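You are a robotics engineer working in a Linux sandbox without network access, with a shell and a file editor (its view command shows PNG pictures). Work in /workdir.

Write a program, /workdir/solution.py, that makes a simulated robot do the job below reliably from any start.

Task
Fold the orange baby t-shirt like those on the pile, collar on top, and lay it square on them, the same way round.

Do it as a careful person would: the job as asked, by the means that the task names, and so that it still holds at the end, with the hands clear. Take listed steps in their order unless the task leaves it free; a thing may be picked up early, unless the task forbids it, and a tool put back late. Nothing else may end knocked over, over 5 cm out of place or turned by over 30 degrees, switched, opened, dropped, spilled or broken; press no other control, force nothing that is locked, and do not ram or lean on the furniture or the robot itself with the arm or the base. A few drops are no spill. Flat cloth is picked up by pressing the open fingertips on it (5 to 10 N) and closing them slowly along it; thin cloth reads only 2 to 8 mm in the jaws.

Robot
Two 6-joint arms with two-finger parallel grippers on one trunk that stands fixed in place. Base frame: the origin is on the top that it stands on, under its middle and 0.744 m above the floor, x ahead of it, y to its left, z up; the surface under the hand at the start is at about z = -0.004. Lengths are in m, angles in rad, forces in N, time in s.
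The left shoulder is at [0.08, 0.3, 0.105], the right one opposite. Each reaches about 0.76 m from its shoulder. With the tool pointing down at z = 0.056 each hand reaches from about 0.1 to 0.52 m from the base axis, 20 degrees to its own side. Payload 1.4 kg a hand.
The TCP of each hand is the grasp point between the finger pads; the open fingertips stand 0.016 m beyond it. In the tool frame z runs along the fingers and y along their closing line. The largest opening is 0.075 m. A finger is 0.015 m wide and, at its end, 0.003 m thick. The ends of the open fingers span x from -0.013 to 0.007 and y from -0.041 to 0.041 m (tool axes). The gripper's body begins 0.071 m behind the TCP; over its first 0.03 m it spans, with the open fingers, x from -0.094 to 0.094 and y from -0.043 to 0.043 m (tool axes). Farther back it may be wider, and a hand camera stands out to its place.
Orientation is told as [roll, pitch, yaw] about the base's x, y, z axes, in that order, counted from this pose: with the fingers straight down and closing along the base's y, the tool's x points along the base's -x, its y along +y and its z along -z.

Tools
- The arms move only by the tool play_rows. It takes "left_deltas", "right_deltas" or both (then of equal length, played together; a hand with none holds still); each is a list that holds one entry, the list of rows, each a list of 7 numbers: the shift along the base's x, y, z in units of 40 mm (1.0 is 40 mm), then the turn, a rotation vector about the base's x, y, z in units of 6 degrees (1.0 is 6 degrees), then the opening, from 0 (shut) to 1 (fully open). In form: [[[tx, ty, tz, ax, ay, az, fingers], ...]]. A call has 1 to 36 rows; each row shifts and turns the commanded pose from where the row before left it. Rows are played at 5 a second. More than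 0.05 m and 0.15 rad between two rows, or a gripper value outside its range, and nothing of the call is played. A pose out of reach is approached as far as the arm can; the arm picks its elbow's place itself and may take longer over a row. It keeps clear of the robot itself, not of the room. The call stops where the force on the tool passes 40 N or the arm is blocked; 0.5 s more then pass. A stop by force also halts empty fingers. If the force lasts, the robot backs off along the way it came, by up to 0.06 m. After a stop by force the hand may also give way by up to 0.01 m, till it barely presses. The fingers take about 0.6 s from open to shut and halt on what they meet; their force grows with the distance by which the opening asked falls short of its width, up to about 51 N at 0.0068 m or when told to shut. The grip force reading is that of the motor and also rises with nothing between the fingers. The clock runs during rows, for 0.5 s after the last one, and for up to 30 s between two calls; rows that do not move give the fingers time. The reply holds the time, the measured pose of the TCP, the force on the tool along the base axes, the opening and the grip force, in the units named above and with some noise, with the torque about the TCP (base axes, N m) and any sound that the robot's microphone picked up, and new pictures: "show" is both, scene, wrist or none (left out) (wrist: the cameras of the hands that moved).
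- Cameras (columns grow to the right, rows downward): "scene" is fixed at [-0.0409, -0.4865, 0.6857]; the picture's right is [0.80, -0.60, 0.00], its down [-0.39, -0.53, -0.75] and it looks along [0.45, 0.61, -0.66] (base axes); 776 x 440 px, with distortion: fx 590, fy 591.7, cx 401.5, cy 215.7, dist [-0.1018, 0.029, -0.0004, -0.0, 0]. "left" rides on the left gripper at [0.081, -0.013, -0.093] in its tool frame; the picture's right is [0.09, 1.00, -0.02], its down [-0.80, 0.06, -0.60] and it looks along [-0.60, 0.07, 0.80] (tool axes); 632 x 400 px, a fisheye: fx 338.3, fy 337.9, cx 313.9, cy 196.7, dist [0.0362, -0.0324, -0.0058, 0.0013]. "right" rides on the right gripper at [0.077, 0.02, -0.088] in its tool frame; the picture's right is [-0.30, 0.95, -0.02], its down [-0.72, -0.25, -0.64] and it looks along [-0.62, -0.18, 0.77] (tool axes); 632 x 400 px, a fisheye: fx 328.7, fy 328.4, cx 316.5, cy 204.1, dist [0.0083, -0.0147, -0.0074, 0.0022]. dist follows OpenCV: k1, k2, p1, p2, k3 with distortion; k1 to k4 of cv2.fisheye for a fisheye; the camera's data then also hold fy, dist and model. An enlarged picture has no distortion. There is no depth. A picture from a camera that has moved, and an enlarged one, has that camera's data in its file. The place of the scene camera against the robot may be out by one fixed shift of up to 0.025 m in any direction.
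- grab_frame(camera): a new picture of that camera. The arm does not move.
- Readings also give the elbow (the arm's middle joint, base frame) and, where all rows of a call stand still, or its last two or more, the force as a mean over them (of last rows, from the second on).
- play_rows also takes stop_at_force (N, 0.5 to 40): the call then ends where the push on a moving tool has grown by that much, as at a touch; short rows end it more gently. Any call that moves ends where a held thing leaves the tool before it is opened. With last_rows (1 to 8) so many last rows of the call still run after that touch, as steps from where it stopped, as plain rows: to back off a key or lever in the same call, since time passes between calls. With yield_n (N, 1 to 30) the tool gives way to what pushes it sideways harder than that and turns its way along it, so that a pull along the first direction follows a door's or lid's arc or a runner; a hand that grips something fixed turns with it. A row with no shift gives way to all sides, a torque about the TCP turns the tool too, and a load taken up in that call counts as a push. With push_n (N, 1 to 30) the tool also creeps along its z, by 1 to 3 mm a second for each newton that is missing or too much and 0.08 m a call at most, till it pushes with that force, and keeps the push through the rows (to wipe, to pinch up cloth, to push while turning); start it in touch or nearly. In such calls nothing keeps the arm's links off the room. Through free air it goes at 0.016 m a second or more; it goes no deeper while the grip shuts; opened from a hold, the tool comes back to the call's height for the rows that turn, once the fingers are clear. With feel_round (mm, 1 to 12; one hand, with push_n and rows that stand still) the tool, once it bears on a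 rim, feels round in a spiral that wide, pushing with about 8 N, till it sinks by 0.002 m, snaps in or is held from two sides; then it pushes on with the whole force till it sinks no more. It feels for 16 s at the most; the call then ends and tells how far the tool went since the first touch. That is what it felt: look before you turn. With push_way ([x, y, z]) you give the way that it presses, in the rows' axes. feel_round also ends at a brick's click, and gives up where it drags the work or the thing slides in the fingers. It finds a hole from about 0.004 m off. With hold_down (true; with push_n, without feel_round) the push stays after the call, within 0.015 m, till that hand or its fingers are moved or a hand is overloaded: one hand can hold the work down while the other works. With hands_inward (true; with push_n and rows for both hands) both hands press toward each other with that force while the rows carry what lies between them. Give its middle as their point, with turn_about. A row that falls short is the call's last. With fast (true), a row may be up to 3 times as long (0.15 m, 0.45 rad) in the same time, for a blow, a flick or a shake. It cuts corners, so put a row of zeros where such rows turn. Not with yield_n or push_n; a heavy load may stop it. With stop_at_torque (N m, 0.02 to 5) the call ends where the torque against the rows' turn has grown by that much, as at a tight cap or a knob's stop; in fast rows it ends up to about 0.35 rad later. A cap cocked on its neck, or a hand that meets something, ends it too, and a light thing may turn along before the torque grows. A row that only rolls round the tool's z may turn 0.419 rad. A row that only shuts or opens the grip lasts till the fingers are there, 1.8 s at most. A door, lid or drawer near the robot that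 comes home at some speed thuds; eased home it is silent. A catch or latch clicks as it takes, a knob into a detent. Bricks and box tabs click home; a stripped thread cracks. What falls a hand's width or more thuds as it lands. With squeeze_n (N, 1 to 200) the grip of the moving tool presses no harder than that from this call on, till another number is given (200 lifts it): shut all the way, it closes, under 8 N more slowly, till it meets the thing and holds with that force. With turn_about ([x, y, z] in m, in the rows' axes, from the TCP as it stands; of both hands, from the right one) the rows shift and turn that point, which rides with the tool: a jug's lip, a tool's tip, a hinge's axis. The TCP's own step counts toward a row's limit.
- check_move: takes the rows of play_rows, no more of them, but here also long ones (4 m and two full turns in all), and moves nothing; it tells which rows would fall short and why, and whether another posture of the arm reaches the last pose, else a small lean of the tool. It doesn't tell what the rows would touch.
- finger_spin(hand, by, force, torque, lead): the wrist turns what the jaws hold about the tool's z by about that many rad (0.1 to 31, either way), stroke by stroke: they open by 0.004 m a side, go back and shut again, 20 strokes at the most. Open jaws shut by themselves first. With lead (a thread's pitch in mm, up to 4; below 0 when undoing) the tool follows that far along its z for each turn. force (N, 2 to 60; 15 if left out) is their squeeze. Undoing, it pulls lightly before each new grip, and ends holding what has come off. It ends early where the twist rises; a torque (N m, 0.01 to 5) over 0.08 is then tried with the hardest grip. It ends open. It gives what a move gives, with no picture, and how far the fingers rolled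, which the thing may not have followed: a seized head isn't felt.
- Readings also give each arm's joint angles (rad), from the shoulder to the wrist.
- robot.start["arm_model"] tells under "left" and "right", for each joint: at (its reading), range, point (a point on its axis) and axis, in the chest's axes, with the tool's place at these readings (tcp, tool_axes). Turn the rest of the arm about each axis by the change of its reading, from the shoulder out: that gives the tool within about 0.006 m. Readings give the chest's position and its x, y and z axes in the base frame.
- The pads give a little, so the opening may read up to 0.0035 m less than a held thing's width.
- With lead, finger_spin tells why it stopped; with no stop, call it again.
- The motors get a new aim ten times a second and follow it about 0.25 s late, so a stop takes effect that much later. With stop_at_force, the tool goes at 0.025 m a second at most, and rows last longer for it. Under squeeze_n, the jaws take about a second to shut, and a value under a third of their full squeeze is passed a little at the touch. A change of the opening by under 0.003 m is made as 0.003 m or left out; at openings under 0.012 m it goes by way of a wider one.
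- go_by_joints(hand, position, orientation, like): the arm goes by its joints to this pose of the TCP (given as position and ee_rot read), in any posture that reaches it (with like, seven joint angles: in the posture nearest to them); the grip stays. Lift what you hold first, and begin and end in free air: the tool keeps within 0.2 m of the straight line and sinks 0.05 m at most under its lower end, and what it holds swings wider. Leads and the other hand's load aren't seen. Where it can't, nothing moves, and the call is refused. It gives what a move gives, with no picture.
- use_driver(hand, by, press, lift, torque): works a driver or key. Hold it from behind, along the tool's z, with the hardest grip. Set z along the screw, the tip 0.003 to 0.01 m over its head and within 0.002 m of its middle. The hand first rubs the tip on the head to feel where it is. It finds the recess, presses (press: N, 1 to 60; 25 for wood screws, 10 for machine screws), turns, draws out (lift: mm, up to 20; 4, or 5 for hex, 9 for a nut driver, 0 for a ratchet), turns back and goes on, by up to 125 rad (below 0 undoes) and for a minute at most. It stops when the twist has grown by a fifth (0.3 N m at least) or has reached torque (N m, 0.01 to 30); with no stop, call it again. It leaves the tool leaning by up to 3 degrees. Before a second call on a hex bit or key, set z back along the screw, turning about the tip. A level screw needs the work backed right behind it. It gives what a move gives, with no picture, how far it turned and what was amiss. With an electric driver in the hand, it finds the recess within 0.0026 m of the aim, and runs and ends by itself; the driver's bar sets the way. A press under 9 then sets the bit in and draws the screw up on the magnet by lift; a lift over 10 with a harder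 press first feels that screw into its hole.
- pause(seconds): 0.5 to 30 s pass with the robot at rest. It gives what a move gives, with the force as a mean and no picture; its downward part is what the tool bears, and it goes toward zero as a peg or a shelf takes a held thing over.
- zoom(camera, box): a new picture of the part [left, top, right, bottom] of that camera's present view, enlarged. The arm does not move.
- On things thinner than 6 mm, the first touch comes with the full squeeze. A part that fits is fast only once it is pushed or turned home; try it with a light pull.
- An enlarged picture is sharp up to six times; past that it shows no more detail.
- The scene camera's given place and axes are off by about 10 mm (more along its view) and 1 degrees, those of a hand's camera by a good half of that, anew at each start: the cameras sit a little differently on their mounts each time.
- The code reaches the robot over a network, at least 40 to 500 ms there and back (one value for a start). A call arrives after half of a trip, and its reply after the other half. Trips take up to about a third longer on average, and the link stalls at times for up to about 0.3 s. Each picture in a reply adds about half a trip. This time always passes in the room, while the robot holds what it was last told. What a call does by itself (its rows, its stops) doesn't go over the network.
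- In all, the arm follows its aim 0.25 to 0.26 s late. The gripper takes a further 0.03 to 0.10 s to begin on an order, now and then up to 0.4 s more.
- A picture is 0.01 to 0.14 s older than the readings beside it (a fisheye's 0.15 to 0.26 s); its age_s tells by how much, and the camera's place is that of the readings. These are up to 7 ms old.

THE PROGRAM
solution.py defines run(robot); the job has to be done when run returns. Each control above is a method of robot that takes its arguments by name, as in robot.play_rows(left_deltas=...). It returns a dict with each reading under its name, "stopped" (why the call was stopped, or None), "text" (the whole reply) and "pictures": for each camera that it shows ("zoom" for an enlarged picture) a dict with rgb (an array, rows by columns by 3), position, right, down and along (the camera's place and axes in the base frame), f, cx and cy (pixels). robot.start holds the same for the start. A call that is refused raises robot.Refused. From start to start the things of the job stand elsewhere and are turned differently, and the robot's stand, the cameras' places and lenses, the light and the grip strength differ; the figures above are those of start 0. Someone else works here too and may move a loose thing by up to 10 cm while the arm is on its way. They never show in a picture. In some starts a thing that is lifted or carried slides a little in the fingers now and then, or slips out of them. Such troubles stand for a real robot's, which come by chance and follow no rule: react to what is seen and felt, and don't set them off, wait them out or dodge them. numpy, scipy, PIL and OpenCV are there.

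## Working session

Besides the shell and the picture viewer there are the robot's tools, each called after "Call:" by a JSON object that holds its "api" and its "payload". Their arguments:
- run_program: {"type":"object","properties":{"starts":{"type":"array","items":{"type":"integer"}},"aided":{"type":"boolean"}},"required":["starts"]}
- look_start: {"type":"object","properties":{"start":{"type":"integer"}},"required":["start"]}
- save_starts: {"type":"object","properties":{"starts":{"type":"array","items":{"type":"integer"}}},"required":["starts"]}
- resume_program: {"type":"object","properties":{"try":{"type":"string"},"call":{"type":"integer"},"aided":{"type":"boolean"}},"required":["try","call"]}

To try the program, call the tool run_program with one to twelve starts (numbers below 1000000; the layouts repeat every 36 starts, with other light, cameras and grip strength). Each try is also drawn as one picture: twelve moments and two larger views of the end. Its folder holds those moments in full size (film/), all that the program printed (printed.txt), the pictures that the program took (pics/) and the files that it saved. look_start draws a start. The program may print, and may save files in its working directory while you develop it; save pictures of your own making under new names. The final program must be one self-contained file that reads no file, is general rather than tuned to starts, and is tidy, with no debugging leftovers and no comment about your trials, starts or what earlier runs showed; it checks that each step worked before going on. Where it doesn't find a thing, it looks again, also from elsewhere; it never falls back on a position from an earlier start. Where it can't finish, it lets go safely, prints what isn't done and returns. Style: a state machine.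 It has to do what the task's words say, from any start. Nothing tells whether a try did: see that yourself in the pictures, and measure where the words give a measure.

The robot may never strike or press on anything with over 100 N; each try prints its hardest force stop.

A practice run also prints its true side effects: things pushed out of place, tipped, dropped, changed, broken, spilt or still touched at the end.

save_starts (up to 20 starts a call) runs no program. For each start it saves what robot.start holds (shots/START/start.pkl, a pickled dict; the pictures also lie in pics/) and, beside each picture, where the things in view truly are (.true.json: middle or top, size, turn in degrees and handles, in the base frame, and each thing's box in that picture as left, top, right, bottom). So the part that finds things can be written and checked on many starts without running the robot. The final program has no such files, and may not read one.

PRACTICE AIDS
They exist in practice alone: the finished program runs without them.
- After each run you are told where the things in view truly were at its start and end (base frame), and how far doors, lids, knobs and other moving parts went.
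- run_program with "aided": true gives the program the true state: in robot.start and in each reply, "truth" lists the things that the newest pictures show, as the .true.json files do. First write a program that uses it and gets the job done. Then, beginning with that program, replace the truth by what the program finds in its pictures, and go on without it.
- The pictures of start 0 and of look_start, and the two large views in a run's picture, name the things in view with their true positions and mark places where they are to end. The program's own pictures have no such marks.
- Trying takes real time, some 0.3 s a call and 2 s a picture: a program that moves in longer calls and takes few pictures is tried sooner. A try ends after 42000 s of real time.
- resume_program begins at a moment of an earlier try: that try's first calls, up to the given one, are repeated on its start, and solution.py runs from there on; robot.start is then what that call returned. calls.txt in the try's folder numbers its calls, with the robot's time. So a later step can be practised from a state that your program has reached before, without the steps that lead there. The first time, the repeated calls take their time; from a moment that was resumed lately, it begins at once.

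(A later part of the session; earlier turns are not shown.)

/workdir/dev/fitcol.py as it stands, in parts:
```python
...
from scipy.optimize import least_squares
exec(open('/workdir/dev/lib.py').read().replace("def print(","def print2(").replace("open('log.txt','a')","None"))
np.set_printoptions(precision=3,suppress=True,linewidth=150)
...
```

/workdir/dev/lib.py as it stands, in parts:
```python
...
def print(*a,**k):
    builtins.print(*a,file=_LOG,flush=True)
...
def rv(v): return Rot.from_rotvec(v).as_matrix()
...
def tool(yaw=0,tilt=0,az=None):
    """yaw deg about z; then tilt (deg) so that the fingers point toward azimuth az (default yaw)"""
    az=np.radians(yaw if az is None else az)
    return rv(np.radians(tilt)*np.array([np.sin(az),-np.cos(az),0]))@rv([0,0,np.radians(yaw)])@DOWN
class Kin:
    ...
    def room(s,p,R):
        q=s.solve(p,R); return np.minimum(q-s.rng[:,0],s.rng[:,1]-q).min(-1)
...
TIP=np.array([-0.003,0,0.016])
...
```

```bash
cd /workdir; cat dev/lib2.py; cat dev/e6.py; cat dev/mock.py; cat dev/brief.sh; cat dev/tv.py; cat dev/mont.py
```

```text
import os
STIFF=np.array([80,80,70,10,10,10.])
J1={'left':np.array([0.06,0.3]),'right':np.array([0.06,-0.3])}
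def ang(v): return np.degrees(np.arctan2(v[1],v[0]))
def azim(h,p): return ang(np.asarray(p)[:2]-J1[h])
def ok(b,h,tip,R,m=0.08,q=None): return b.kin[h].ik(at(tip,R),R,q,margin=m)[1]<1e-3
def lean(b,h,tip,yaw,lo=0):
    for t in np.arange(lo,76,2.5):
        if ok(b,h,tip,tool(yaw,t,azim(h,tip))): return t
    print('no lean',h,tip,yaw); return 60
def pitch_for(b,h,tip,yaw):
    """tilt about the closing line only"""
    for t in [0,5,-5,10,-10,15,-15,20,-20,25,-25,30,-30,35,40,45,50]:
        R=tool(yaw,t)
        if all(ok(b,h,tip+[0,0,z],R,0.12) for z in(-0.02,0.04)): return R
    print('no pitch',h,tip,yaw); return tool(yaw,40)
def loaded(b,h,p,R,F):
    """commanded pose that leaves the TCP at p,R pressing with force F at the tips"""
    k=b.kin[h]; q,e=k.ik(p,R,b.q(h),margin=0); pp,RR,P,A=k.fk(q,True)
    p2,R2=k.fk(q+np.cross(A,pp+RR@TIP-P)@F/STIFF)
    return p+p2-pp,R2@RR.T@R
def pinch3(b,tg,Rs,op=0.55,F=8,nshut=5,tag='p',snap=False):
    """tg: hand -> xyz of the surface under the cloth"""
    b.move({h:[W(tg[h]+[0,0,0.05],Rs[h],op),W(tg[h]+[0,0,0.02],Rs[h],op)] for h in tg},step=0.04,turn=0.14,hold=1)
    err={h:np.r_[(tg[h]-tipof(b,h))[:2]*0.7,0] for h in tg}
    b.move({h:[W(tg[h]+err[h]+[0,0,0.003],Rs[h]),(*loaded(b,h,at(tg[h]+err[h],Rs[h]),Rs[h],-UP*F*0.7),None)] for h in tg},step=0.012,hold=1); b.say(tag+' touch',tg)
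    z={h:tipof(b,h)[2] for h in tg}
    goal={h:loaded(b,h,at(np.r_[(tg[h]+err[h])[:2],z[h]],Rs[h]),Rs[h],-UP*F) for h in tg}
    b.play(b.refine({h:[(*goal[h],op)]*2+[(goal[h][0]+[0.0003*(i%2),0,0],goal[h][1],g) for i,g in enumerate(np.r_[np.linspace(op,0,nshut+1)[1:],0],1)] for h in tg}))
    b.say(tag+' shut',tg); print('   tip-target',{h:np.round((tipof(b,h)-tg[h])*1e3,1) for h in tg})
    if snap: b.snap(tag+'_shut',tuple(tg))
    out={h:np.r_[tg[h][:2],z[h]] for h in tg}
    b.move({h:[W(out[h]+[0,0,0.008],Rs[h])] for h in tg},step=0.02)
    return out
def follow(b,tips,yaws,R0=None,R1=None,step=0.02,hold=0,grip=None,extra=None):
    """tips: hand -> polyline; yaws: hand -> (start,end); the lean follows the reach"""
    hs=list(tips); seg=np.max([np.linalg.norm(np.diff(tips[h],axis=0),axis=1) for h in hs],0); S=np.r_[0,np.cumsum(seg)]
    n=max(2,int(np.ceil(S[-1]/step))); ss=np.linspace(0,S[-1],n+1)[1:]; way={}
    for h in hs:
        P=np.array([np.interp(ss,S,np.array(tips[h])[:,i]) for i in range(3)]).T
        Y=np.interp(ss,[0,S[-1]],yaws[h]) if np.ndim(yaws[h]) else np.full(n,yaws[h])
        T=np.array([lean(b,h,p,y) for p,y in zip(P,Y)]); i=np.arange(n)
        T=np.max(T[None,:]-4*abs(i[:,None]-i[None,:]),1)
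        Rs=[tool(y,t,azim(h,p)) for p,y,t in zip(P,Y,T)]
        d=rlog(b.cmd[h][1]@Rs[0].T); m=min(n,4)
        Rs=[rv(d*max(0,1-(k+1)/m))@R for k,R in enumerate(Rs)]
        way[h]=[W(p,R,grip) for p,R in zip(P,Rs)]
    return b.move(way,step=0.049,turn=0.145,hold=hold)
def cmdtip(b,h): return b.cmd[h][0]+b.cmd[h][1]@TIP
def release(b,hs,op=0.3,away=None):
    b.play({h:[(b.cmd[h][0]+[0,0,0.0005*i],b.cmd[h][1],op) for i in(1,2,3)] for h in hs})
    b.move({h:[(b.cmd[h][0]+(away[h] if away else 0)+[0,0,0.05],None,None)] for h in hs},step=0.02)
def goto(b,goal,z=0.09):
    way={}
    for h,(tip,R) in goal.items():
        way[h]=[(at(tip,R),R,None)]
    b.move(way,step=0.045,turn=0.14)
def look(b,tag,c=(0.3,0.0)):
    b.move({h:[W([c[0]-0.1,c[1]+0.14*SG[h],0.135],tool(-15*SG[h],12,azim(h,[c[0]-0.1,c[1]+0.14*SG[h]])),1)] for h in HANDS},step=0.045,turn=0.14,hold=1)
    b.snap(tag,('left','right','scene'))
    o=b.thing('orange'); print(tag,{k:o[k] for k in o if k not in('name','box')})
def local(b,n,u):
    o=b.thing('orange'); M=np.array([u,[-u[1],u[0]]]); P=np.array(o['own_corners']+[o['neck']])
    return np.round(np.c_[(P[:,:2]-n)@M.T,P[:,2]]*1e3).astype(int).tolist()

def start_no():
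    try: return int(os.getcwd().split('start')[-1])
    except ValueError: return int(os.environ['START'])
def run(robot):
    try: main(robot)
    except Exception:
        import traceback; print('?? '+traceback.format_exc())
def via(b,tips,Rs,step=0.02,hold=0,g=None):
    """tips: hand -> list of points; Rs: hand -> R or list of R"""
    return b.move({h:[W(p,Rs[h][i] if isinstance(Rs[h],list) else Rs[h],g) for i,p in enumerate(tips[h])] for h in tips},step=step,turn=0.12,hold=hold)
def letgo(b,hs,out,op=0.2):
    b.play({h:[(b.cmd[h][0]+[0,0,0.0005*i],b.cmd[h][1],op) for i in(1,2,3)] for h in hs})
    b.move({h:[(b.cmd[h][0]+out[h]+[0,0,0.008],None,None),(b.cmd[h][0]+out[h]*1.3+[0,0,0.06],None,None)] for h in hs},step=0.02)
def view(b,h,c,tag,yaw=0,z=0.0,d=-0.045):
    tip=np.r_[np.array(c)[:2]+d*np.array([np.cos(np.radians(yaw)),np.sin(np.radians(yaw))]),0.135+z]
    b.move({h:[W(tip,tool(yaw),1)]},step=0.045,turn=0.14,hold=1); b.snap(tag,(h,))

def stop_unless(good,why):
    if not good: raise RuntimeError(why)
def zfold(b,n,u,zt,ext=0.075):
    v=np.array([-u[1],u[0]]); yaw=ang(u)
    X=lambda s,t,z=0: np.r_[n+s*u+t*v,zt+z]
    sg=1 if n[1]<0.01 else -1
    far='left' if sg>0 else 'right'; near='left' if far=='right' else 'right'
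    S={near:0.024,far:0.328}
    tg={h:X(S[h],sg*0.08) for h in S}; Rs={h:pitch_for(b,h,tg[h],yaw) for h in S}
    goto(b,{h:(tg[h]+[0,0,0.06],Rs[h]) for h in S})
    pinch3(b,tg,Rs,tag='side'); S[far]+=0.004; S[near]-=0.004
    y2=-22*SG[near]; u2=np.array([np.cos(np.radians(y2)),np.sin(np.radians(y2))]); v2=np.array([-u2[1],u2[0]]); n2=np.array([0.16,0.075*SG[near]])
    Y=lambda s,t,z=0: np.r_[n2+s*u2+t*v2,zt+z]; R2={h:tool(y2) for h in S}
    via(b,{h:[X(S[h],sg*0.03,0.15),X(S[h],sg*0.0,0.26),Y(S[h],sg*0.04,0.315)] for h in S},{h:[Rs[h],Rs[h],R2[h]] for h in S},hold=2,step=0.025)
    path=lambda pts,**k: via(b,{h:[Y(S[h],sg*t,z) for t,z in pts] for h in S},R2,**k)
    good=path([(0.04,0.285),(-0.085,0.155),(-0.04,0.125),(0.04,0.04),(ext,0.012)]); b.say('down'); stop_unless(good,'zlay')
    letgo(b,HANDS,{h:np.r_[sg*v2*0.015,0] for h in HANDS})
    return u2,v2
def aside(b,h): b.move({h:[W([0.27,0.24*SG[h],0.13],tool(0,10),0.55)]},step=0.045,turn=0.14)
def main(robot):
    b=Bot(robot); k=start_no()//36%12
    H,C=[('mid','collar'),('mid','fold'),('mid','corner'),('mid','deep'),('mid','side'),('top','collar'),('top','fold'),('top','corner'),('top','deep'),('top','side'),('none','mid'),('none','top')][k]; print(H,C)
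    n,u,v,c,o=frame(b); zt=o['centre'][2]-0.002; yaw=ang(u); pile=b.thing('blue')
    u,v=zfold(b,n,u,zt); yaw=ang(u)
    b.move({h:[W([0.27,0.24*SG[h],0.13],tool(0,10),0.55)] for h in HANDS},step=0.045,turn=0.14)
    b.snap('strip',('scene','left','right')); n=np.array(b.thing('orange')['neck'][:2]); print(local(b,n,u))
    X=lambda s,t,z=0: np.r_[n+s*u+t*v,zt+z]
    path=lambda pts,T,Rs,**k: via(b,{h:[X(s,T*SG[h],z) for s,z in pts] for h in HANDS},Rs,**k)
    if H=='mid':
        Rs={h:tool(yaw-90*SG[h],32) for h in HANDS}; tg={h:X(0.172,0.062*SG[h]) for h in HANDS}
        goto(b,{h:(tg[h]+[0,0.02*SG[h],0.07],Rs[h]) for h in HANDS}); pinch3(b,tg,Rs,tag='half'); stop_unless(all(0.001<b.r[h+'_grip_width']<0.012 for h in HANDS),'half')
        path([(0.12,0.09),(0.03,0.185)],0.066,Rs,hold=2); b.say('top'); b.snap('hang')
        path([(0.15,0.05),(0.20,0.018)],0.066,Rs); b.say('down')
        letgo(b,HANDS,{h:np.r_[u*0.02,0] for h in HANDS})
    if H=='top':
        Rs={h:tool(yaw-90*SG[h],32) for h in HANDS}; tg={h:X(0.032,0.062*SG[h]) for h in HANDS}
        goto(b,{h:(tg[h]+[0,0.02*SG[h],0.07],Rs[h]) for h in HANDS}); pinch3(b,tg,Rs,op=0.45,tag='half'); stop_unless(all(0.001<b.r[h+'_grip_width']<0.012 for h in HANDS),'half')
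        path([(0.08,0.15),(0.10,0.345)],0.066,Rs,hold=2,step=0.025); b.say('top'); b.snap('hang')
        path([(0.10,0.315),(0.26,0.16),(0.20,0.125),(0.12,0.05),(0.10,0.02)],0.066,Rs); b.say('down')
        letgo(b,HANDS,{h:np.r_[-u*0.02,0] for h in HANDS})
    if H!='none':
        b.move({h:[W([0.27,0.24*SG[h],0.13],tool(0,10),0.55)] for h in HANDS},step=0.045,turn=0.14)
        b.snap('half',('scene','left')); n=np.array(b.thing('orange')['neck'][:2]); print(local(b,n,u))
        view(b,'right',X(0.09,0),'packet',yaw); 
    b.move({'right':[W([0.22,-0.16,0.13],tool(60,35),1)]},step=0.045,turn=0.14)
    h='left'; a=np.radians(pile['yaw']-90); pu=np.array([np.cos(a),np.sin(a)]); pv=np.array([-pu[1],pu[0]]); pn=np.array(pile['centre'][:2])-0.083*pu; pz=pile['centre'][2]+0.01
    s0,t0,dy,op,(ds,dt),L={'collar':(0.022,0,0,0.55,(-1,0),0.16),'deep':(0.045,0,-90,0.8,(-1,0),0.14),'fold':(0.15,0,-90,0.6,(1,0),0.165),'corner':(0.028,0.056,-45,0.55,(-.7,.7),0.21),
        'side':(0.085,0.058,0,0.6,(0,1),0.15),'mid':(0.172,0,-90,0.8,(1,0),0.17),'top':(0.035,0,0,0.6,(-1,0),0.31)}[C]
    R=tool(yaw+dy); R2=tool(np.degrees(a)+dy)
    goto(b,{h:(X(s0,t0,0.07),R)}); pinch3(b,{h:X(s0,t0)},{h:R},op=op,F=10,tag='carry')
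    P=lambda d,z: np.r_[pn+(s0-d*ds)*pu+(t0-d*dt)*pv,pz+z]
    via(b,{h:[X(s0-0.3*L*ds,t0-0.3*L*dt,0.6*L),X(s0-0.5*L*ds,t0-0.5*L*dt,L+0.075)]},{h:R},hold=2); b.say('up',[h]); b.snap('up',('right','scene'))
    if C=='top':
        via(b,{h:[P(0,L+0.02)]},{h:R2},hold=2); via(b,{h:[P(0,L-0.01),P(0.16,0.15),P(0.10,0.12),P(0.02,0.05),P(0,0.02)]},{h:R2})
    else:
        via(b,{h:[P(L+0.02,L+0.02)]},{h:R2},hold=2); b.snap('over',('scene',)); via(b,{h:[P(L+0.01,L-0.02),P(0.03,0.04),P(-0.005,0.02)]},{h:R2})
    b.say('laid',[h]); b.snap('laid',('scene',))
    letgo(b,[h],{h:np.r_[0.015*(ds*pu+dt*pv),0]},op=0.35)
    view(b,h,pn+0.085*pu,'end',np.degrees(a),0.03); print(local(b,pn,pu))
    b.move({h:[W([0.25,0.1,0.16],tool(0,15),1)]},step=0.045,turn=0.14)
"""kinematic stand-in for the robot: checks a program for errors and reach"""
import sys,pickle,json,glob,os,numpy as np,warnings; warnings.simplefilter('ignore')
from scipy.spatial.transform import Rotation as Rot
src=open('/workdir/solution.py').read()
os.makedirs('/tmp/mock',exist_ok=True); os.chdir('/tmp/mock')
class Robot:
    class Refused(Exception): pass
    def __init__(s,k,G):
        s.start=pickle.load(open(f'/workdir/shots/{k}/start.pkl','rb')); T={}
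        for f in glob.glob(f'/workdir/shots/{k}/pics/*.true.json'):
            for t in json.load(open(f))['things']: T[t['name']]=t
        s.start['truth']=list(T.values()); s.r=dict(s.start); s.G=G; s.r['stopped']=None; s.rows=0
        s.kin={h:G['Kin'](s.r['arm_model'][h],np.array(s.r['chest position'])) for h in('left','right')}
        s.c={h:[np.array(s.r[h+'_position']),G['rpy'](s.r[h+'_ee_rot'])] for h in s.kin}
    def play_rows(s,**k):
        s.r=dict(s.r)
        for h in s.kin:
            if h+'_deltas' not in k: continue
            rows=k[h+'_deltas'][0]; assert 1<=len(rows)<=36
            q=np.array(s.r[h+'_joint angles'])[[0,1,3,4,5,6]]
            for r in rows:
                r=np.array(r); assert np.linalg.norm(r[:3])*.04<=.05 and np.linalg.norm(r[3:6])*np.radians(6)<=.15 and 0<=r[6]<=1,r
                s.c[h]=[s.c[h][0]+r[:3]*.04,Rot.from_rotvec(r[3:6]*np.radians(6)).as_matrix()@s.c[h][1]]
                q,e=s.kin[h].ik(*s.c[h],q,margin=0)
            p,R=s.c[h]; p=p.copy(); p[2]=max(p[2],0.012)
            s.r[h+'_position']=p.tolist(); s.r[h+'_ee_rot']=Rot.from_matrix(R@s.G['DOWN'].T).as_euler('xyz').tolist(); s.r[h+'_joint angles']=np.insert(q,2,0).tolist(); s.r[h+'_grip_width']=max(r[6]*.075,.003)
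        s.r['time_s']=round(s.r['time_s']+len(rows)*.2+.5,1); return s.r
    def grab_frame(s,camera): return dict(pictures=s.start['pictures'],truth=s.start['truth'])
    def pause(s,seconds): return s.r
for k in sys.argv[1:]:
    os.environ['START']=k
    if os.path.exists('log.txt'): os.remove('log.txt')
    G={}; exec(compile(src,'solution.py','exec'),G); r=Robot(int(k)%36,G); G['run'](r)
    print(k,r.r['time_s'],''.join([l for l in open('log.txt') if '??' in l or l.startswith('no ') or 'Error' in l or 'line' in l][:6]))
# brief.sh RUN : one line per try
for d in $(ls -d runs/$1_start* | sort -t t -k3 -n); do echo ${d##*start} $(head -1 $d/log.txt | cut -c1-60) $(grep -A2 "shut" $d/log.txt | grep -o " w=[0-9.]*") $(grep '!!\|Error' $d/log.txt | head -2 | sed 's/.*as the arm can: //' | cut -c1-110); done
import sys,pickle; sys.path.insert(0,'/workdir/dev')
from cam import *
# tv.py cols z half-size files... : top views centred on the shirt
cols,z,half=int(sys.argv[1]),float(sys.argv[2]),float(sys.argv[3]); ims=[]
for f in sys.argv[4:]:
    d=pickle.load(open(f,'rb')); c=Cam(d['pic'])
    o=[t for t in (d.get('truth') or []) if 'orange' in t['name']]; m=o[0]['centre'] if o else d.get('c',[.3,0])
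    im,px=topview(c,z,m[0]-half,m[0]+half,m[1]-half,m[1]+half,2*half/(1500//cols)); im=im[:1500//cols,:1500//cols].copy()
    cv2.line(im,(5,im.shape[0]-5),(5+int(0.163/(2*half)*(1500//cols)),im.shape[0]-5),(255,255,0),2)
    cv2.putText(im,f.split('/')[-2].split('start')[-1]+' '+f.split('/')[-1][3:-4],(4,14),0,0.5,(0,255,255),1); ims.append(im)
while len(ims)%cols: ims.append(ims[0]*0)
cv2.imwrite('/workdir/dev/m.png',np.vstack([np.hstack(ims[i:i+cols]) for i in range(0,len(ims),cols)]))
import sys,cv2,numpy as np,glob
# mont.py out cols width files...
out,cols,w=sys.argv[1],int(sys.argv[2]),int(sys.argv[3])
ims=[]
for f in sys.argv[4:]:
    im=cv2.imread(f); s=w/im.shape[1]; im=cv2.resize(im,(w,int(im.shape[0]*s)),interpolation=cv2.INTER_AREA)
    cv2.putText(im,(f.split('start')[-1].split('/')[0]+' '+f.split('/')[-1][:-4]),(4,14),0,0.5,(0,255,255),1); ims.append(im)
h=max(i.shape[0] for i in ims)
ims=[np.pad(i,((0,h-i.shape[0]),(0,0),(0,0))) for i in ims]
while len(ims)%cols: ims.append(np.zeros_like(ims[0]))
cv2.imwrite(out,np.vstack([np.hstack(ims[i:i+cols]) for i in range(0,len(ims),cols)]))
```

View /workdir/start0/pics/000_scene.png

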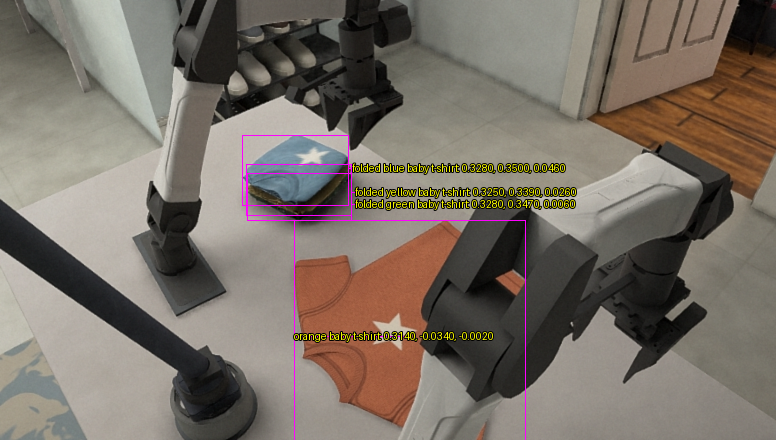

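```bash
cd /workdir; cat shots/0/pics/*scene.true.json; ls runs | tr '\n' ' '; cat dev/cam.py dev/seg.py dev/pnp.py; python3 - <<'E'
import json,glob,numpy as np
for k in range(36):
    T={}
    for f in glob.glob(f'/workdir/shots/{k}/pics/*.true.json'):
        for t in json.load(open(f))['things']: T[t['name']]=t
    o=[v for n,v in T.items() if 'orange' in n][0]; b=[v for n,v in T.items() if 'blue' in n]
    n=np.array(o['neck']); c=np.array(o['own_corners']); u=(c[0]+c[1])/2-n
    if b:
        b=b[0]; p=np.array(b['centre'][:2])
        print(k,'neck',n[:2].round(2),'ax',round(np.degrees(np.arctan2(u[1],u[0]))),'pile',p.round(2),'al',round(b['yaw']-90),'dL',np.linalg.norm(p-[.06,.3]).round(2),'azL',round(np.degrees(np.arctan2(p[1]-.3,p[0]-.06))),'dR',np.linalg.norm(p-[.06,-.3]).round(2), [n for n in T if 'shirt' not in n])
E
```

```text
{"time_s": 0.0, "things": [{"name": "orange baby t-shirt", "centre": [0.314, -0.034, -0.002], "corners": [[0.235, -0.247, -0.001], [0.501, -0.161, -0.002], [0.489, 0.108, 0.0], [0.217, 0.171, -0.001]], "top_z": 0.005, "own_corners": [[0.501, -0.161, -0.002], [0.489, 0.108, 0.0], [0.217, 0.171, -0.001], [0.235, -0.247, -0.001]], "lies_open": 1.0, "neck": [0.153, -0.041, -0.002], "box": [294, 220, 525, 451]}, {"name": "folded blue baby t-shirt", "centre": [0.328, 0.35, 0.046], "size": [0.163, 0.178, 0.02], "yaw": 108.0, "tilt": 0, "foot_top_z": [0.036, 0.056], "box": [242, 135, 348, 205]}, {"name": "folded yellow baby t-shirt", "centre": [0.325, 0.339, 0.026], "size": [0.163, 0.178, 0.02], "yaw": 109.0, "tilt": 0, "foot_top_z": [0.014, 0.037], "box": [246, 164, 351, 215]}, {"name": "folded green baby t-shirt", "centre": [0.328, 0.347, 0.006], "size": [0.163, 0.178, 0.02], "yaw": 107.0, "tilt": 0, "foot_top_z": [-0.006, 0.017], "box":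 [247, 173, 351, 220]}]}004_start0 005_start7 006_start19 006_start34 007_start0 007_start10 007_start13 007_start14 007_start18 007_start23 007_start30 007_start32 007_start35 007_start4 007_start5 007_start6 008_start10 008_start17 008_start34 008_start4 008_start5 008_start6 010_start0 010_start20 010_start25 010_start26 010_start28 010_start32 010_start34 010_start35 010_start4 010_start5 010_start6 010_start7 011_start104 011_start140 011_start176 011_start212 011_start248 011_start284 011_start32 011_start320 011_start356 011_start392 011_start428 011_start68 012_start32 012_start5 012_start7 013_start104 013_start140 013_start176 013_start212 013_start248 013_start284 013_start32 013_start392 013_start68 014_start212 014_start32 015_start32 016_start32 017_start212 017_start32 017_start392 018_start19 018_start32 import numpy as np, cv2
class Cam:
    def __init__(s,pic):
        s.p=np.array(pic['position'],float)
        u,_,vt=np.linalg.svd(np.array([pic['right'],pic['down'],pic['along']],float).T); s.R=u@vt
        s.f=np.array([pic['f'],pic.get('fy',pic['f'])]); s.c=np.array([pic['cx'],pic['cy']])
        s.k=np.array(pic.get('dist',np.zeros(5)),float); s.fish=pic.get('model')=='fisheye'
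        s.rgb=pic['rgb']
    def project(s,P):
        X=(np.asarray(P,float)-s.p)@s.R; k=s.k
        if s.fish:
            r=np.hypot(X[...,0],X[...,1])+1e-12; t=np.arctan2(r,X[...,2]); t2=np.minimum(t,1.3)**2
            m=X[...,:2]*(t*(1+t2*(k[0]+t2*(k[1]+t2*(k[2]+t2*k[3]))))/r)[...,None]
        else:
            z=np.maximum(X[...,2],1e-3); x,y=X[...,0]/z,X[...,1]/z; r2=np.minimum(x*x+y*y,1.5)
            d=1+r2*(k[0]+r2*(k[1]+r2*k[4]))
            m=np.stack([x*d+2*k[2]*x*y+k[3]*(r2+2*x*x),y*d+k[2]*(r2+2*y*y)+2*k[3]*x*y],-1)
        return m*s.f+s.c
    def rays(s,px):
        px=np.asarray(px,float).reshape(-1,1,2); K=np.array([[s.f[0],0,s.c[0]],[0,s.f[1],s.c[1]],[0,0,1]])
        m=(cv2.fisheye.undistortPoints(px,K,s.k[:4]) if s.fish else cv2.undistortPoints(px,K,s.k)).reshape(-1,2)
        d=np.c_[m,np.ones(len(m))]; return (d/np.linalg.norm(d,axis=1)[:,None])@s.R.T
    def hit(s,px,z):
        d=s.rays(px); return s.p+d*((z-s.p[2])/d[:,2])[:,None]
def topview(cam,z,x0=-0.05,x1=0.75,y0=-0.45,y1=0.75,res=0.002):
    xs=np.arange(x1,x0,-res); ys=np.arange(y1,y0,-res)
    X,Y=np.meshgrid(xs,ys,indexing='ij')
    uv=cam.project(np.stack([X,Y,np.full_like(X,z)],-1)).astype(np.float32)
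    im=cv2.remap(cam.rgb,uv[...,0],uv[...,1],cv2.INTER_LINEAR)
    return im[:,:,::-1].copy(),(lambda p:(int(round((y1-p[1])/res)),int(round((x1-p[0])/res))))
import numpy as np, cv2
def classes(rgb):
    im=cv2.GaussianBlur(rgb.astype(np.float32),(0,0),0.8)+3
    s=im.sum(2); mx=im.max(2); sat=(mx-im.min(2))/mx
    g=(sat<0.22)&(s>np.percentile(s,55))
    wb=np.median(im[g],axis=0) if g.sum()>200 else np.ones(3)*150
    n=im/wb; lr=np.log(n[...,0]/n[...,2]); lg=np.log(n[...,0]/n[...,1]); lum=n.mean(2)
    orange=(lr>0.55)&(lg>0.25)&(lg<0.85*lr)&(lum>0.15)
    pale=(abs(lr)<0.3)&(lum>0.55)
    return orange,pale,lr,lg,lum
def edges(rgb):
    o,p,*_=classes(rgb)
    o=cv2.morphologyEx(o.astype(np.uint8),cv2.MORPH_OPEN,np.ones((3,3)))
    n,lab,st,_=cv2.connectedComponentsWithStats(o)
    if n<2: return np.zeros((0,2)),o
    o=np.isin(lab,[i for i in range(1,n) if st[i,4]>400]).astype(np.uint8)
    cs,_=cv2.findContours(o,cv2.RETR_LIST,cv2.CHAIN_APPROX_NONE)
    P=np.vstack([c[:,0] for c in cs if len(c)>40]) if cs else np.zeros((0,2),int)
    near=cv2.dilate(p.astype(np.uint8),np.ones((7,7)))
    h,w=o.shape
    ok=(near[P[:,1],P[:,0]]>0)&(P[:,0]>3)&(P[:,1]>3)&(P[:,0]<w-4)&(P[:,1]<h-4)
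    return P[ok].astype(float),o
import sys,pickle,glob,itertools,warnings; sys.path.insert(0,'dev'); warnings.simplefilter('ignore')
from seg import *; from cam import *; from kin import *
np.set_printoptions(precision=1,suppress=True,linewidth=170)
T0=np.array([.343,.135, .125,.131, .142,.168, .073,.209, .027,.128, -.004,.052, -.012,.044, 0.001, .115,.037,.0147])
def segs(T):
    h=T[:14].reshape(-1,2); poly=np.vstack([h,[[T[14],0]],h[::-1]*[1,-1]])
    a=np.arange(10)*np.pi/5; r=np.where(np.arange(10)%2,T[17],T[16]); star=np.c_[T[15]-r*np.cos(a),r*np.sin(a)]
    A=np.vstack([poly,star]); B=np.vstack([np.roll(poly,-1,0),np.roll(star,-1,0)]); return A,B
def match(P,A,B):
    D=B-A; t=np.clip(((P[:,None]-A)*D).sum(2)/(D*D).sum(1),0,1); E=P[:,None]-A-t[...,None]*D
    d=np.hypot(E[...,0],E[...,1]); i=d.argmin(1); return i,d[np.arange(len(P)),i]
def line(P,A,B,i):
    D=(B-A)[i]; E=P-A[i]; return (E[:,0]*D[:,1]-E[:,1]*D[:,0])/np.hypot(*D.T)
V=[]
for f in sorted(glob.glob('runs/008_*/*_v_*.pkl')):
    d=pickle.load(open(f,'rb')); c=Cam(d['pic']); h='left' if 'left' in f else 'right'
    o=[t for t in d['truth'] if 'orange' in t['name']][0]; C=np.array(o['own_corners']); n=np.array(o['neck'])
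    u=(C[0]+C[1])/2-n; u[2]=0; u/=np.linalg.norm(u); M=np.array([u[:2],[-u[1],u[0]]]); z=o['centre'][2]+0.001
    P,_=edges(c.rgb); P=P[::6]; r=c.rays(P); ok=r[:,2]<-0.3; r=r[ok]
    X=(c.p+r*((z-c.p[2])/r[:,2])[:,None])[:,:2]; r=r[match((X-n[:2])@M.T,*segs(T0))[1]<0.07]
    if len(r)<40: continue
    V.append(dict(f=f,h=h,c=c,r=r,n=n,M=M,z=z,x=np.zeros(6),tcp=np.array(d['r'][h+'_position']),R=rpy(d['r'][h+'_ee_rot']),q=np.array(d['r'][h+'_joint angles'])[[0,1,3,4,5,6]]))
def pts(v,x):
    Rw=cv2.Rodrigues(v['R']@x[:3])[0]; p=v['tcp']+Rw@(v['c'].p-v['tcp'])+v['R']@x[3:]; r=v['r']@Rw.T
    t=(v['z']-p[2])/np.minimum(r[:,2],-0.1); return ((p+r*t[:,None])[:,:2]-v['n'][:2])@v['M'].T, 0.3*np.sqrt(abs(r[:,2]))/t
def fit(vs,x,prior,sd,scales,S):
    for sc in scales:
        I=[match(pts(v,x)[0],*S) for v in vs]
        def res(x):
            o=[]
            for v,(i,d) in zip(vs,I):
                P,w=pts(v,x); o.append(line(P,*S,i)*w)
            return np.concatenate(o)
        d=np.concatenate([d for i,d in I]); r=res(x); J=np.array([(res(x+1e-6*e)-r)/1e-6 for e in np.eye(len(x))]).T
        w=1/(1+(d/sc)**2)/max(sc,0.002)**2; H=J.T@(J*w[:,None])+np.diag(1/sd**2)
        x=x-np.linalg.solve(H,J.T@(w*r)+(x-prior)/sd**2)
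    return x,np.median(d)*1e3,np.sqrt(np.diag(np.linalg.inv(H)))
T=T0.copy(); T[16:]=[.043,.017]
for it in range(4):
  S=segs(T); out=[]; P=[]
  for key,g in itertools.groupby(V,lambda v:(v['f'].split('/')[1],v['h'])):
    g=list(g)
    if it==0:
        best=None
        for x0 in ([0,0,0],[.06,0,0],[-.06,0,0],[0,.06,0],[0,-.06,0]):
            x0=np.r_[x0,np.cross(x0,[0,0,.15])]
            c=fit(g,x0,np.zeros(6),np.array([.1]*3+[.01]*3),[.03]*2+[.015]*4+[.008]*4+[.004]*3,S)
            if best is None or c[1]<best[1]: best=c
        x,m,_=best
    else: x,m,_=fit(g,g[0]['c0'],np.zeros(6),np.array([.1]*3+[.01]*3),[.008]*3+[.004]*3,S)
    for v in g: v['c0']=x; v['x'],v['rms'],v['sd']=fit([v],x,x,np.array([.05]*3+[.01]*3),[.01]*4+[.005]*4+[.002]*4,S)
    g=[v for v in g if v['rms']<1.2 and v['sd'][3:].max()<0.006]
    if not g: continue
    X=np.array([v['x'] for v in g]); P+=[pts(v,v['x'])[0] for v in g]
    if it==3: print(key,len(g),'const',np.degrees(x[:3]),x[3:]*1e3,'med %.1f'%m,'| rot',np.degrees(X[:,:3].mean(0)),'+-',np.degrees(X[:,:3].std(0)),'tcp',X[:,3:].mean(0)*1e3,'+-',X[:,3:].std(0)*1e3)
    out.append((key,[{k:v[k] for k in('f','h','x','tcp','R','q','sd','rms')} for v in g]))
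  P=np.vstack(P); sd=np.full(len(T),0.01); sd[[0,1,6,7]]=1e-6
  for sc in (.004,.002,.002):
    i,d=match(P,*segs(T)); r=line(P,*segs(T),i); J=np.array([(line(P,*segs(T+1e-6*e),i)-r)/1e-6 for e in np.eye(len(T))]).T
    w=1/(1+(d/sc)**2)/sc**2; T=T-np.linalg.solve(J.T@(J*w[:,None])+np.diag(1/sd**2),J.T@(w*r)+(T-T0)/sd**2)
  print(T*1e3)
pickle.dump(out,open('dev/pnp.pkl','wb'))
0 neck [ 0.15 -0.04] ax 2 pile [0.33 0.35] al 18 dL 0.27 azL 11 dR 0.7 []
1 neck [0.16 0.08] ax -11 pile [0.36 0.4 ] al -23 dL 0.32 azL 19 dR 0.76 []
2 neck [0.16 0.09] ax 2 pile [0.42 0.56] al 17 dL 0.44 azL 36 dR 0.93 []
3 neck [0.12 0.1 ] ax 14 pile [0.29 0.48] al -11 dL 0.29 azL 38 dR 0.81 []
4 neck [0.19 0.  ] ax -2 pile [0.4  0.42] al 15 dL 0.36 azL 19 dR 0.79 []
5 neck [0.16 0.02] ax 0 pile [0.25 0.4 ] al 32 dL 0.22 azL 29 dR 0.73 []
6 neck [0.19 0.04] ax -6 pile [0.39 0.4 ] al -12 dL 0.35 azL 16 dR 0.77 []
7 neck [ 0.12 -0.05] ax 2 pile [0.31 0.33] al 38 dL 0.25 azL 7 dR 0.68 []
8 neck [0.21 0.16] ax -10 pile [0.47 0.44] al -2 dL 0.44 azL 19 dR 0.85 []
9 neck [0.2  0.14] ax -9 pile [0.33 0.48] al 32 dL 0.32 azL 33 dR 0.82 []
10 neck [0.16 0.09] ax 0 pile [0.47 0.41] al -42 dL 0.43 azL 15 dR 0.82 []
11 neck [0.21 0.11] ax -1 pile [0.33 0.56] al -39 dL 0.37 azL 44 dR 0.9 []
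12 neck [ 0.13 -0.09] ax 2 pile [0.27 0.31] al -26 dL 0.21 azL 3 dR 0.65 []
13 neck [0.09 0.06] ax 2 pile [0.36 0.36] al 21 dL 0.3 azL 12 dR 0.72 []
14 neck [0.09 0.11] ax -11 pile [0.27 0.43] al -9 dL 0.25 azL 33 dR 0.76 []
15 neck [ 0.18 -0.06] ax 27 pile [0.26 0.37] al -29 dL 0.21 azL 21 dR 0.7 []
16 neck [0.09 0.08] ax -20 pile [0.26 0.38] al -40 dL 0.22 azL 23 dR 0.71 []
17 neck [0.19 0.09] ax -2 pile [0.38 0.43] al -7 dL 0.35 azL 23 dR 0.8 []
18 neck [0.11 0.08] ax -9 pile [0.2  0.49] al -33 dL 0.24 azL 53 dR 0.81 []
19 neck [0.14 0.09] ax 5 pile [0.35 0.53] al -20 dL 0.37 azL 38 dR 0.88 []
20 neck [ 0.16 -0.08] ax 8 pile [0.28 0.37] al 29 dL 0.23 azL 17 dR 0.7 []
21 neck [0.14 0.06] ax -20 pile [0.25 0.4 ] al 18 dL 0.21 azL 28 dR 0.72 []
22 neck [ 0.1  -0.07] ax 15 pile [0.24 0.32] al -13 dL 0.18 azL 8 dR 0.65 []
23 neck [0.1  0.09] ax -9 pile [0.3 0.4] al -4 dL 0.26 azL 22 dR 0.74 []
24 neck [0.11 0.13] ax -26 pile [0.56 0.29] al -74 dL 0.5 azL -1 dR 0.77 []
25 neck [0.16 0.07] ax -18 pile [0.36 0.42] al 0 dL 0.33 azL 21 dR 0.78 []
26 neck [ 0.15 -0.02] ax 18 pile [0.25 0.46] al -8 dL 0.25 azL 41 dR 0.79 []
27 neck [0.21 0.07] ax 16 pile [0.33 0.44] al 12 dL 0.31 azL 27 dR 0.79 []
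28 neck [ 0.11 -0.04] ax 13 pile [0.4  0.41] al 35 dL 0.36 azL 18 dR 0.79 []
29 neck [0.2  0.12] ax 0 pile [0.44 0.49] al 26 dL 0.43 azL 27 dR 0.88 []
30 neck [0.13 0.08] ax 0 pile [0.3  0.52] al 26 dL 0.33 azL 42 dR 0.86 []
31 neck [0.12 0.16] ax 2 pile [0.29 0.56] al -18 dL 0.34 azL 48 dR 0.89 []
32 neck [0.14 0.03] ax -6 pile [0.34 0.3 ] al -8 dL 0.28 azL -1 dR 0.66 []
33 neck [0.23 0.08] ax 10 pile [0.39 0.45] al -17 dL 0.37 azL 25 dR 0.82 []
34 neck [ 0.17 -0.03] ax 6 pile [0.32 0.35] al 20 dL 0.26 azL 11 dR 0.7 []
35 neck [0.1  0.02] ax -6 pile [0.3 0.4] al 5 dL 0.26 azL 23 dR 0.74 []
```

```bash
cd /workdir; cat > dev/t3.py <<'E'
import os,sys,pickle,json,glob; os.chdir('/tmp'); exec(open('/workdir/dev/lib.py').read()); print=builtins.print
st=pickle.load(open('/workdir/shots/0/start.pkl','rb')); K=Kin(st['arm_model']['right'],np.array(st['chest position']))
print(K.l0,K.l1,K.l2,K.l3,K.wt,K.pt[:2],np.degrees(K.rng).round(),np.degrees(K.off).round())
B=np.array([[.094,.02,-.08],[.094,.02,-.11],[-.02,.095,-.075],[-.02,-.095,-.075],[-.07,.095,-.075],[-.07,-.095,-.075],[-.094,0,-.065]])
for z in(.075,.24):
  for roll in(0,30,45,60,90,110):
    o=[]
    for t in(50,60,70,75,80,90,100):
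        R=tool(0,t)@rv([0,0,np.radians(roll)]); r=np.arange(.5,.85,.002); P=np.c_[r+K.pt[0,0],r*0+K.pt[0,1],r*0+z]-R@TIP
        ok=K.room(P,np.repeat(R[None],len(r),0))>0.1
        o.append('%d:%.3f/%+.3f'%(t,r[ok].max() if ok.any() else 0,z+((B-TIP)@R.T)[:,2].min()))
    print(z,roll,*o)
L=[]
for k in range(36):
    T={}
    for f in glob.glob(f'/workdir/shots/{k}/pics/*.true.json'):
        for t in json.load(open(f))['things']: T[t['name']]=t
    b=[v for n,v in T.items() if 'blue' in n][0]; a=np.radians(b['yaw']-90); u=np.array([np.cos(a),np.sin(a)]); v=np.array([-u[1],u[0]]); p=np.array(b['centre'][:2])-K.pt[0,:2]
    L.append((round(np.linalg.norm(p+.07*u-.062*v),3),round(np.linalg.norm(p-.085*u-.062*v),3),k,round(b['yaw']-90)))
print([tuple(map(float,l)) for l in sorted(L)])
E
python3 dev/t3.py; ls runs/018_start32 runs/017_start212
```

```text
0.020000999975001255 0.26402594492666687 0.2522002746585396 0.07395199394291922 [-4.40196353e-02  3.85177261e-05 -1.66306722e-01] [[ 0.0599 -0.3001  0.064 ]
 [ 0.0799 -0.2999  0.1049]] [[-148.  173.]
 [ -88.  118.]
 [  22.  175.]
 [ -88.   88.]
 [   2.  178.]
 [-118.  118.]] [ -0.  -0.  14. 166.  90.  -0.]
0.075 0 50:0.674/+0.062 60:0.714/+0.039 70:0.748/+0.017 75:0.762/+0.006 80:0.774/-0.004 90:0.788/-0.022 100:0.790/-0.042
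0.075 30 50:0.678/+0.080 60:0.718/+0.059 70:0.752/+0.038 75:0.764/+0.028 80:0.774/+0.019 90:0.788/+0.001 100:0.788/-0.020
0.075 45 50:0.684/+0.091 60:0.722/+0.073 70:0.754/+0.054 75:0.766/+0.045 80:0.776/+0.036 90:0.786/+0.020 100:0.786/-0.000
0.075 60 50:0.690/+0.077 60:0.728/+0.057 70:0.758/+0.037 75:0.770/+0.027 80:0.778/+0.018 90:0.786/+0.001 100:0.784/-0.013
0.075 90 50:0.708/+0.061 60:0.742/+0.038 70:0.768/+0.017 75:0.776/+0.007 80:0.782/-0.003 90:0.786/-0.020 100:0.776/-0.034
0.075 110 50:0.720/+0.048 60:0.752/+0.023 70:0.774/+0.001 75:0.780/-0.010 80:0.784/-0.020 90:0.784/-0.037 100:0.772/-0.051
0.24 0 50:0.580/+0.227 60:0.636/+0.204 70:0.686/+0.182 75:0.708/+0.171 80:0.726/+0.161 90:0.756/+0.143 100:0.774/+0.123
0.24 30 50:0.586/+0.245 60:0.642/+0.224 70:0.690/+0.203 75:0.712/+0.193 80:0.730/+0.184 90:0.758/+0.166 100:0.774/+0.145
0.24 45 50:0.594/+0.256 60:0.648/+0.238 70:0.696/+0.219 75:0.716/+0.210 80:0.734/+0.201 90:0.760/+0.185 100:0.774/+0.165
0.24 60 50:0.604/+0.242 60:0.658/+0.222 70:0.702/+0.202 75:0.722/+0.192 80:0.738/+0.183 90:0.762/+0.166 100:0.774/+0.152
0.24 90 50:0.628/+0.226 60:0.678/+0.203 70:0.720/+0.182 75:0.736/+0.172 80:0.750/+0.162 90:0.768/+0.145 100:0.774/+0.131
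0.24 110 50:0.646/+0.213 60:0.692/+0.188 70:0.730/+0.166 75:0.746/+0.155 80:0.758/+0.145 90:0.772/+0.128 100:0.774/+0.114
[(0.58, 0.603, 12.0, -26.0), (0.595, 0.588, 22.0, -13.0), (0.625, 0.577, 32.0, -8.0), (0.629, 0.668, 15.0, -29.0), (0.629, 0.698, 16.0, -40.0), (0.681, 0.773, 24.0, -74.0), (0.703, 0.66, 23.0, -4.0), (0.705, 0.706, 1.0, -23.0), (0.706, 0.597, 34.0, 20.0), (0.708, 0.601, 0.0, 18.0), (0.713, 0.573, 7.0, 38.0), (0.713, 0.695, 14.0, -9.0), (0.714, 0.625, 21.0, 18.0), (0.717, 0.597, 20.0, 29.0), (0.721, 0.654, 35.0, 5.0), (0.724, 0.789, 18.0, -33.0), (0.733, 0.695, 6.0, -12.0), (0.736, 0.62, 13.0, 21.0), (0.737, 0.721, 26.0, -8.0), (0.744, 0.625, 5.0, 32.0), (0.75, 0.786, 10.0, -42.0), (0.756, 0.692, 25.0, 0.0), (0.761, 0.747, 3.0, -11.0), (0.767, 0.72, 17.0, -7.0), (0.774, 0.756, 33.0, -17.0), (0.778, 0.692, 27.0, 12.0), (0.797, 0.692, 4.0, 15.0), (0.816, 0.878, 11.0, -39.0), (0.817, 0.82, 19.0, -20.0), (0.824, 0.834, 31.0, -18.0), (0.826, 0.687, 28.0, 35.0), (0.829, 0.754, 8.0, -2.0), (0.843, 0.717, 9.0, 32.0), (0.864, 0.754, 30.0, 26.0), (0.899, 0.773, 29.0, 26.0), (0.93, 0.826, 2.0, 17.0)]
runs/017_start212:
00_strip_left.pkl
00_strip_left.png
00_strip_right.pkl
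00_strip_right.png
00_strip_scene.pkl
00_strip_scene.png
calls.txt
film
film.png
log.txt
pics
printed.txt
solution.py

runs/018_start32:
00_f0_0_left.pkl
00_f0_0_left.png
00_f0_0_right.pkl
00_f0_0_right.png
01_f0_1_left.pkl
01_f0_1_left.png
01_f0_1_right.pkl
01_f0_1_right.png
02_f-90_0_left.pkl
02_f-90_0_left.png
02_f-90_0_right.pkl
02_f-90_0_right.png
03_f-90_1_left.pkl
03_f-90_1_left.png
03_f-90_1_right.pkl
03_f-90_1_right.png
04_f-45_0_left.pkl
04_f-45_0_left.png
04_f-45_0_right.pkl
04_f-45_0_right.png
05_f50_0_left.pkl
05_f50_0_left.png
05_f50_0_right.pkl
05_f50_0_right.png
calls.txt
film
film.png
log.txt
pics
printed.txt
solution.py
```

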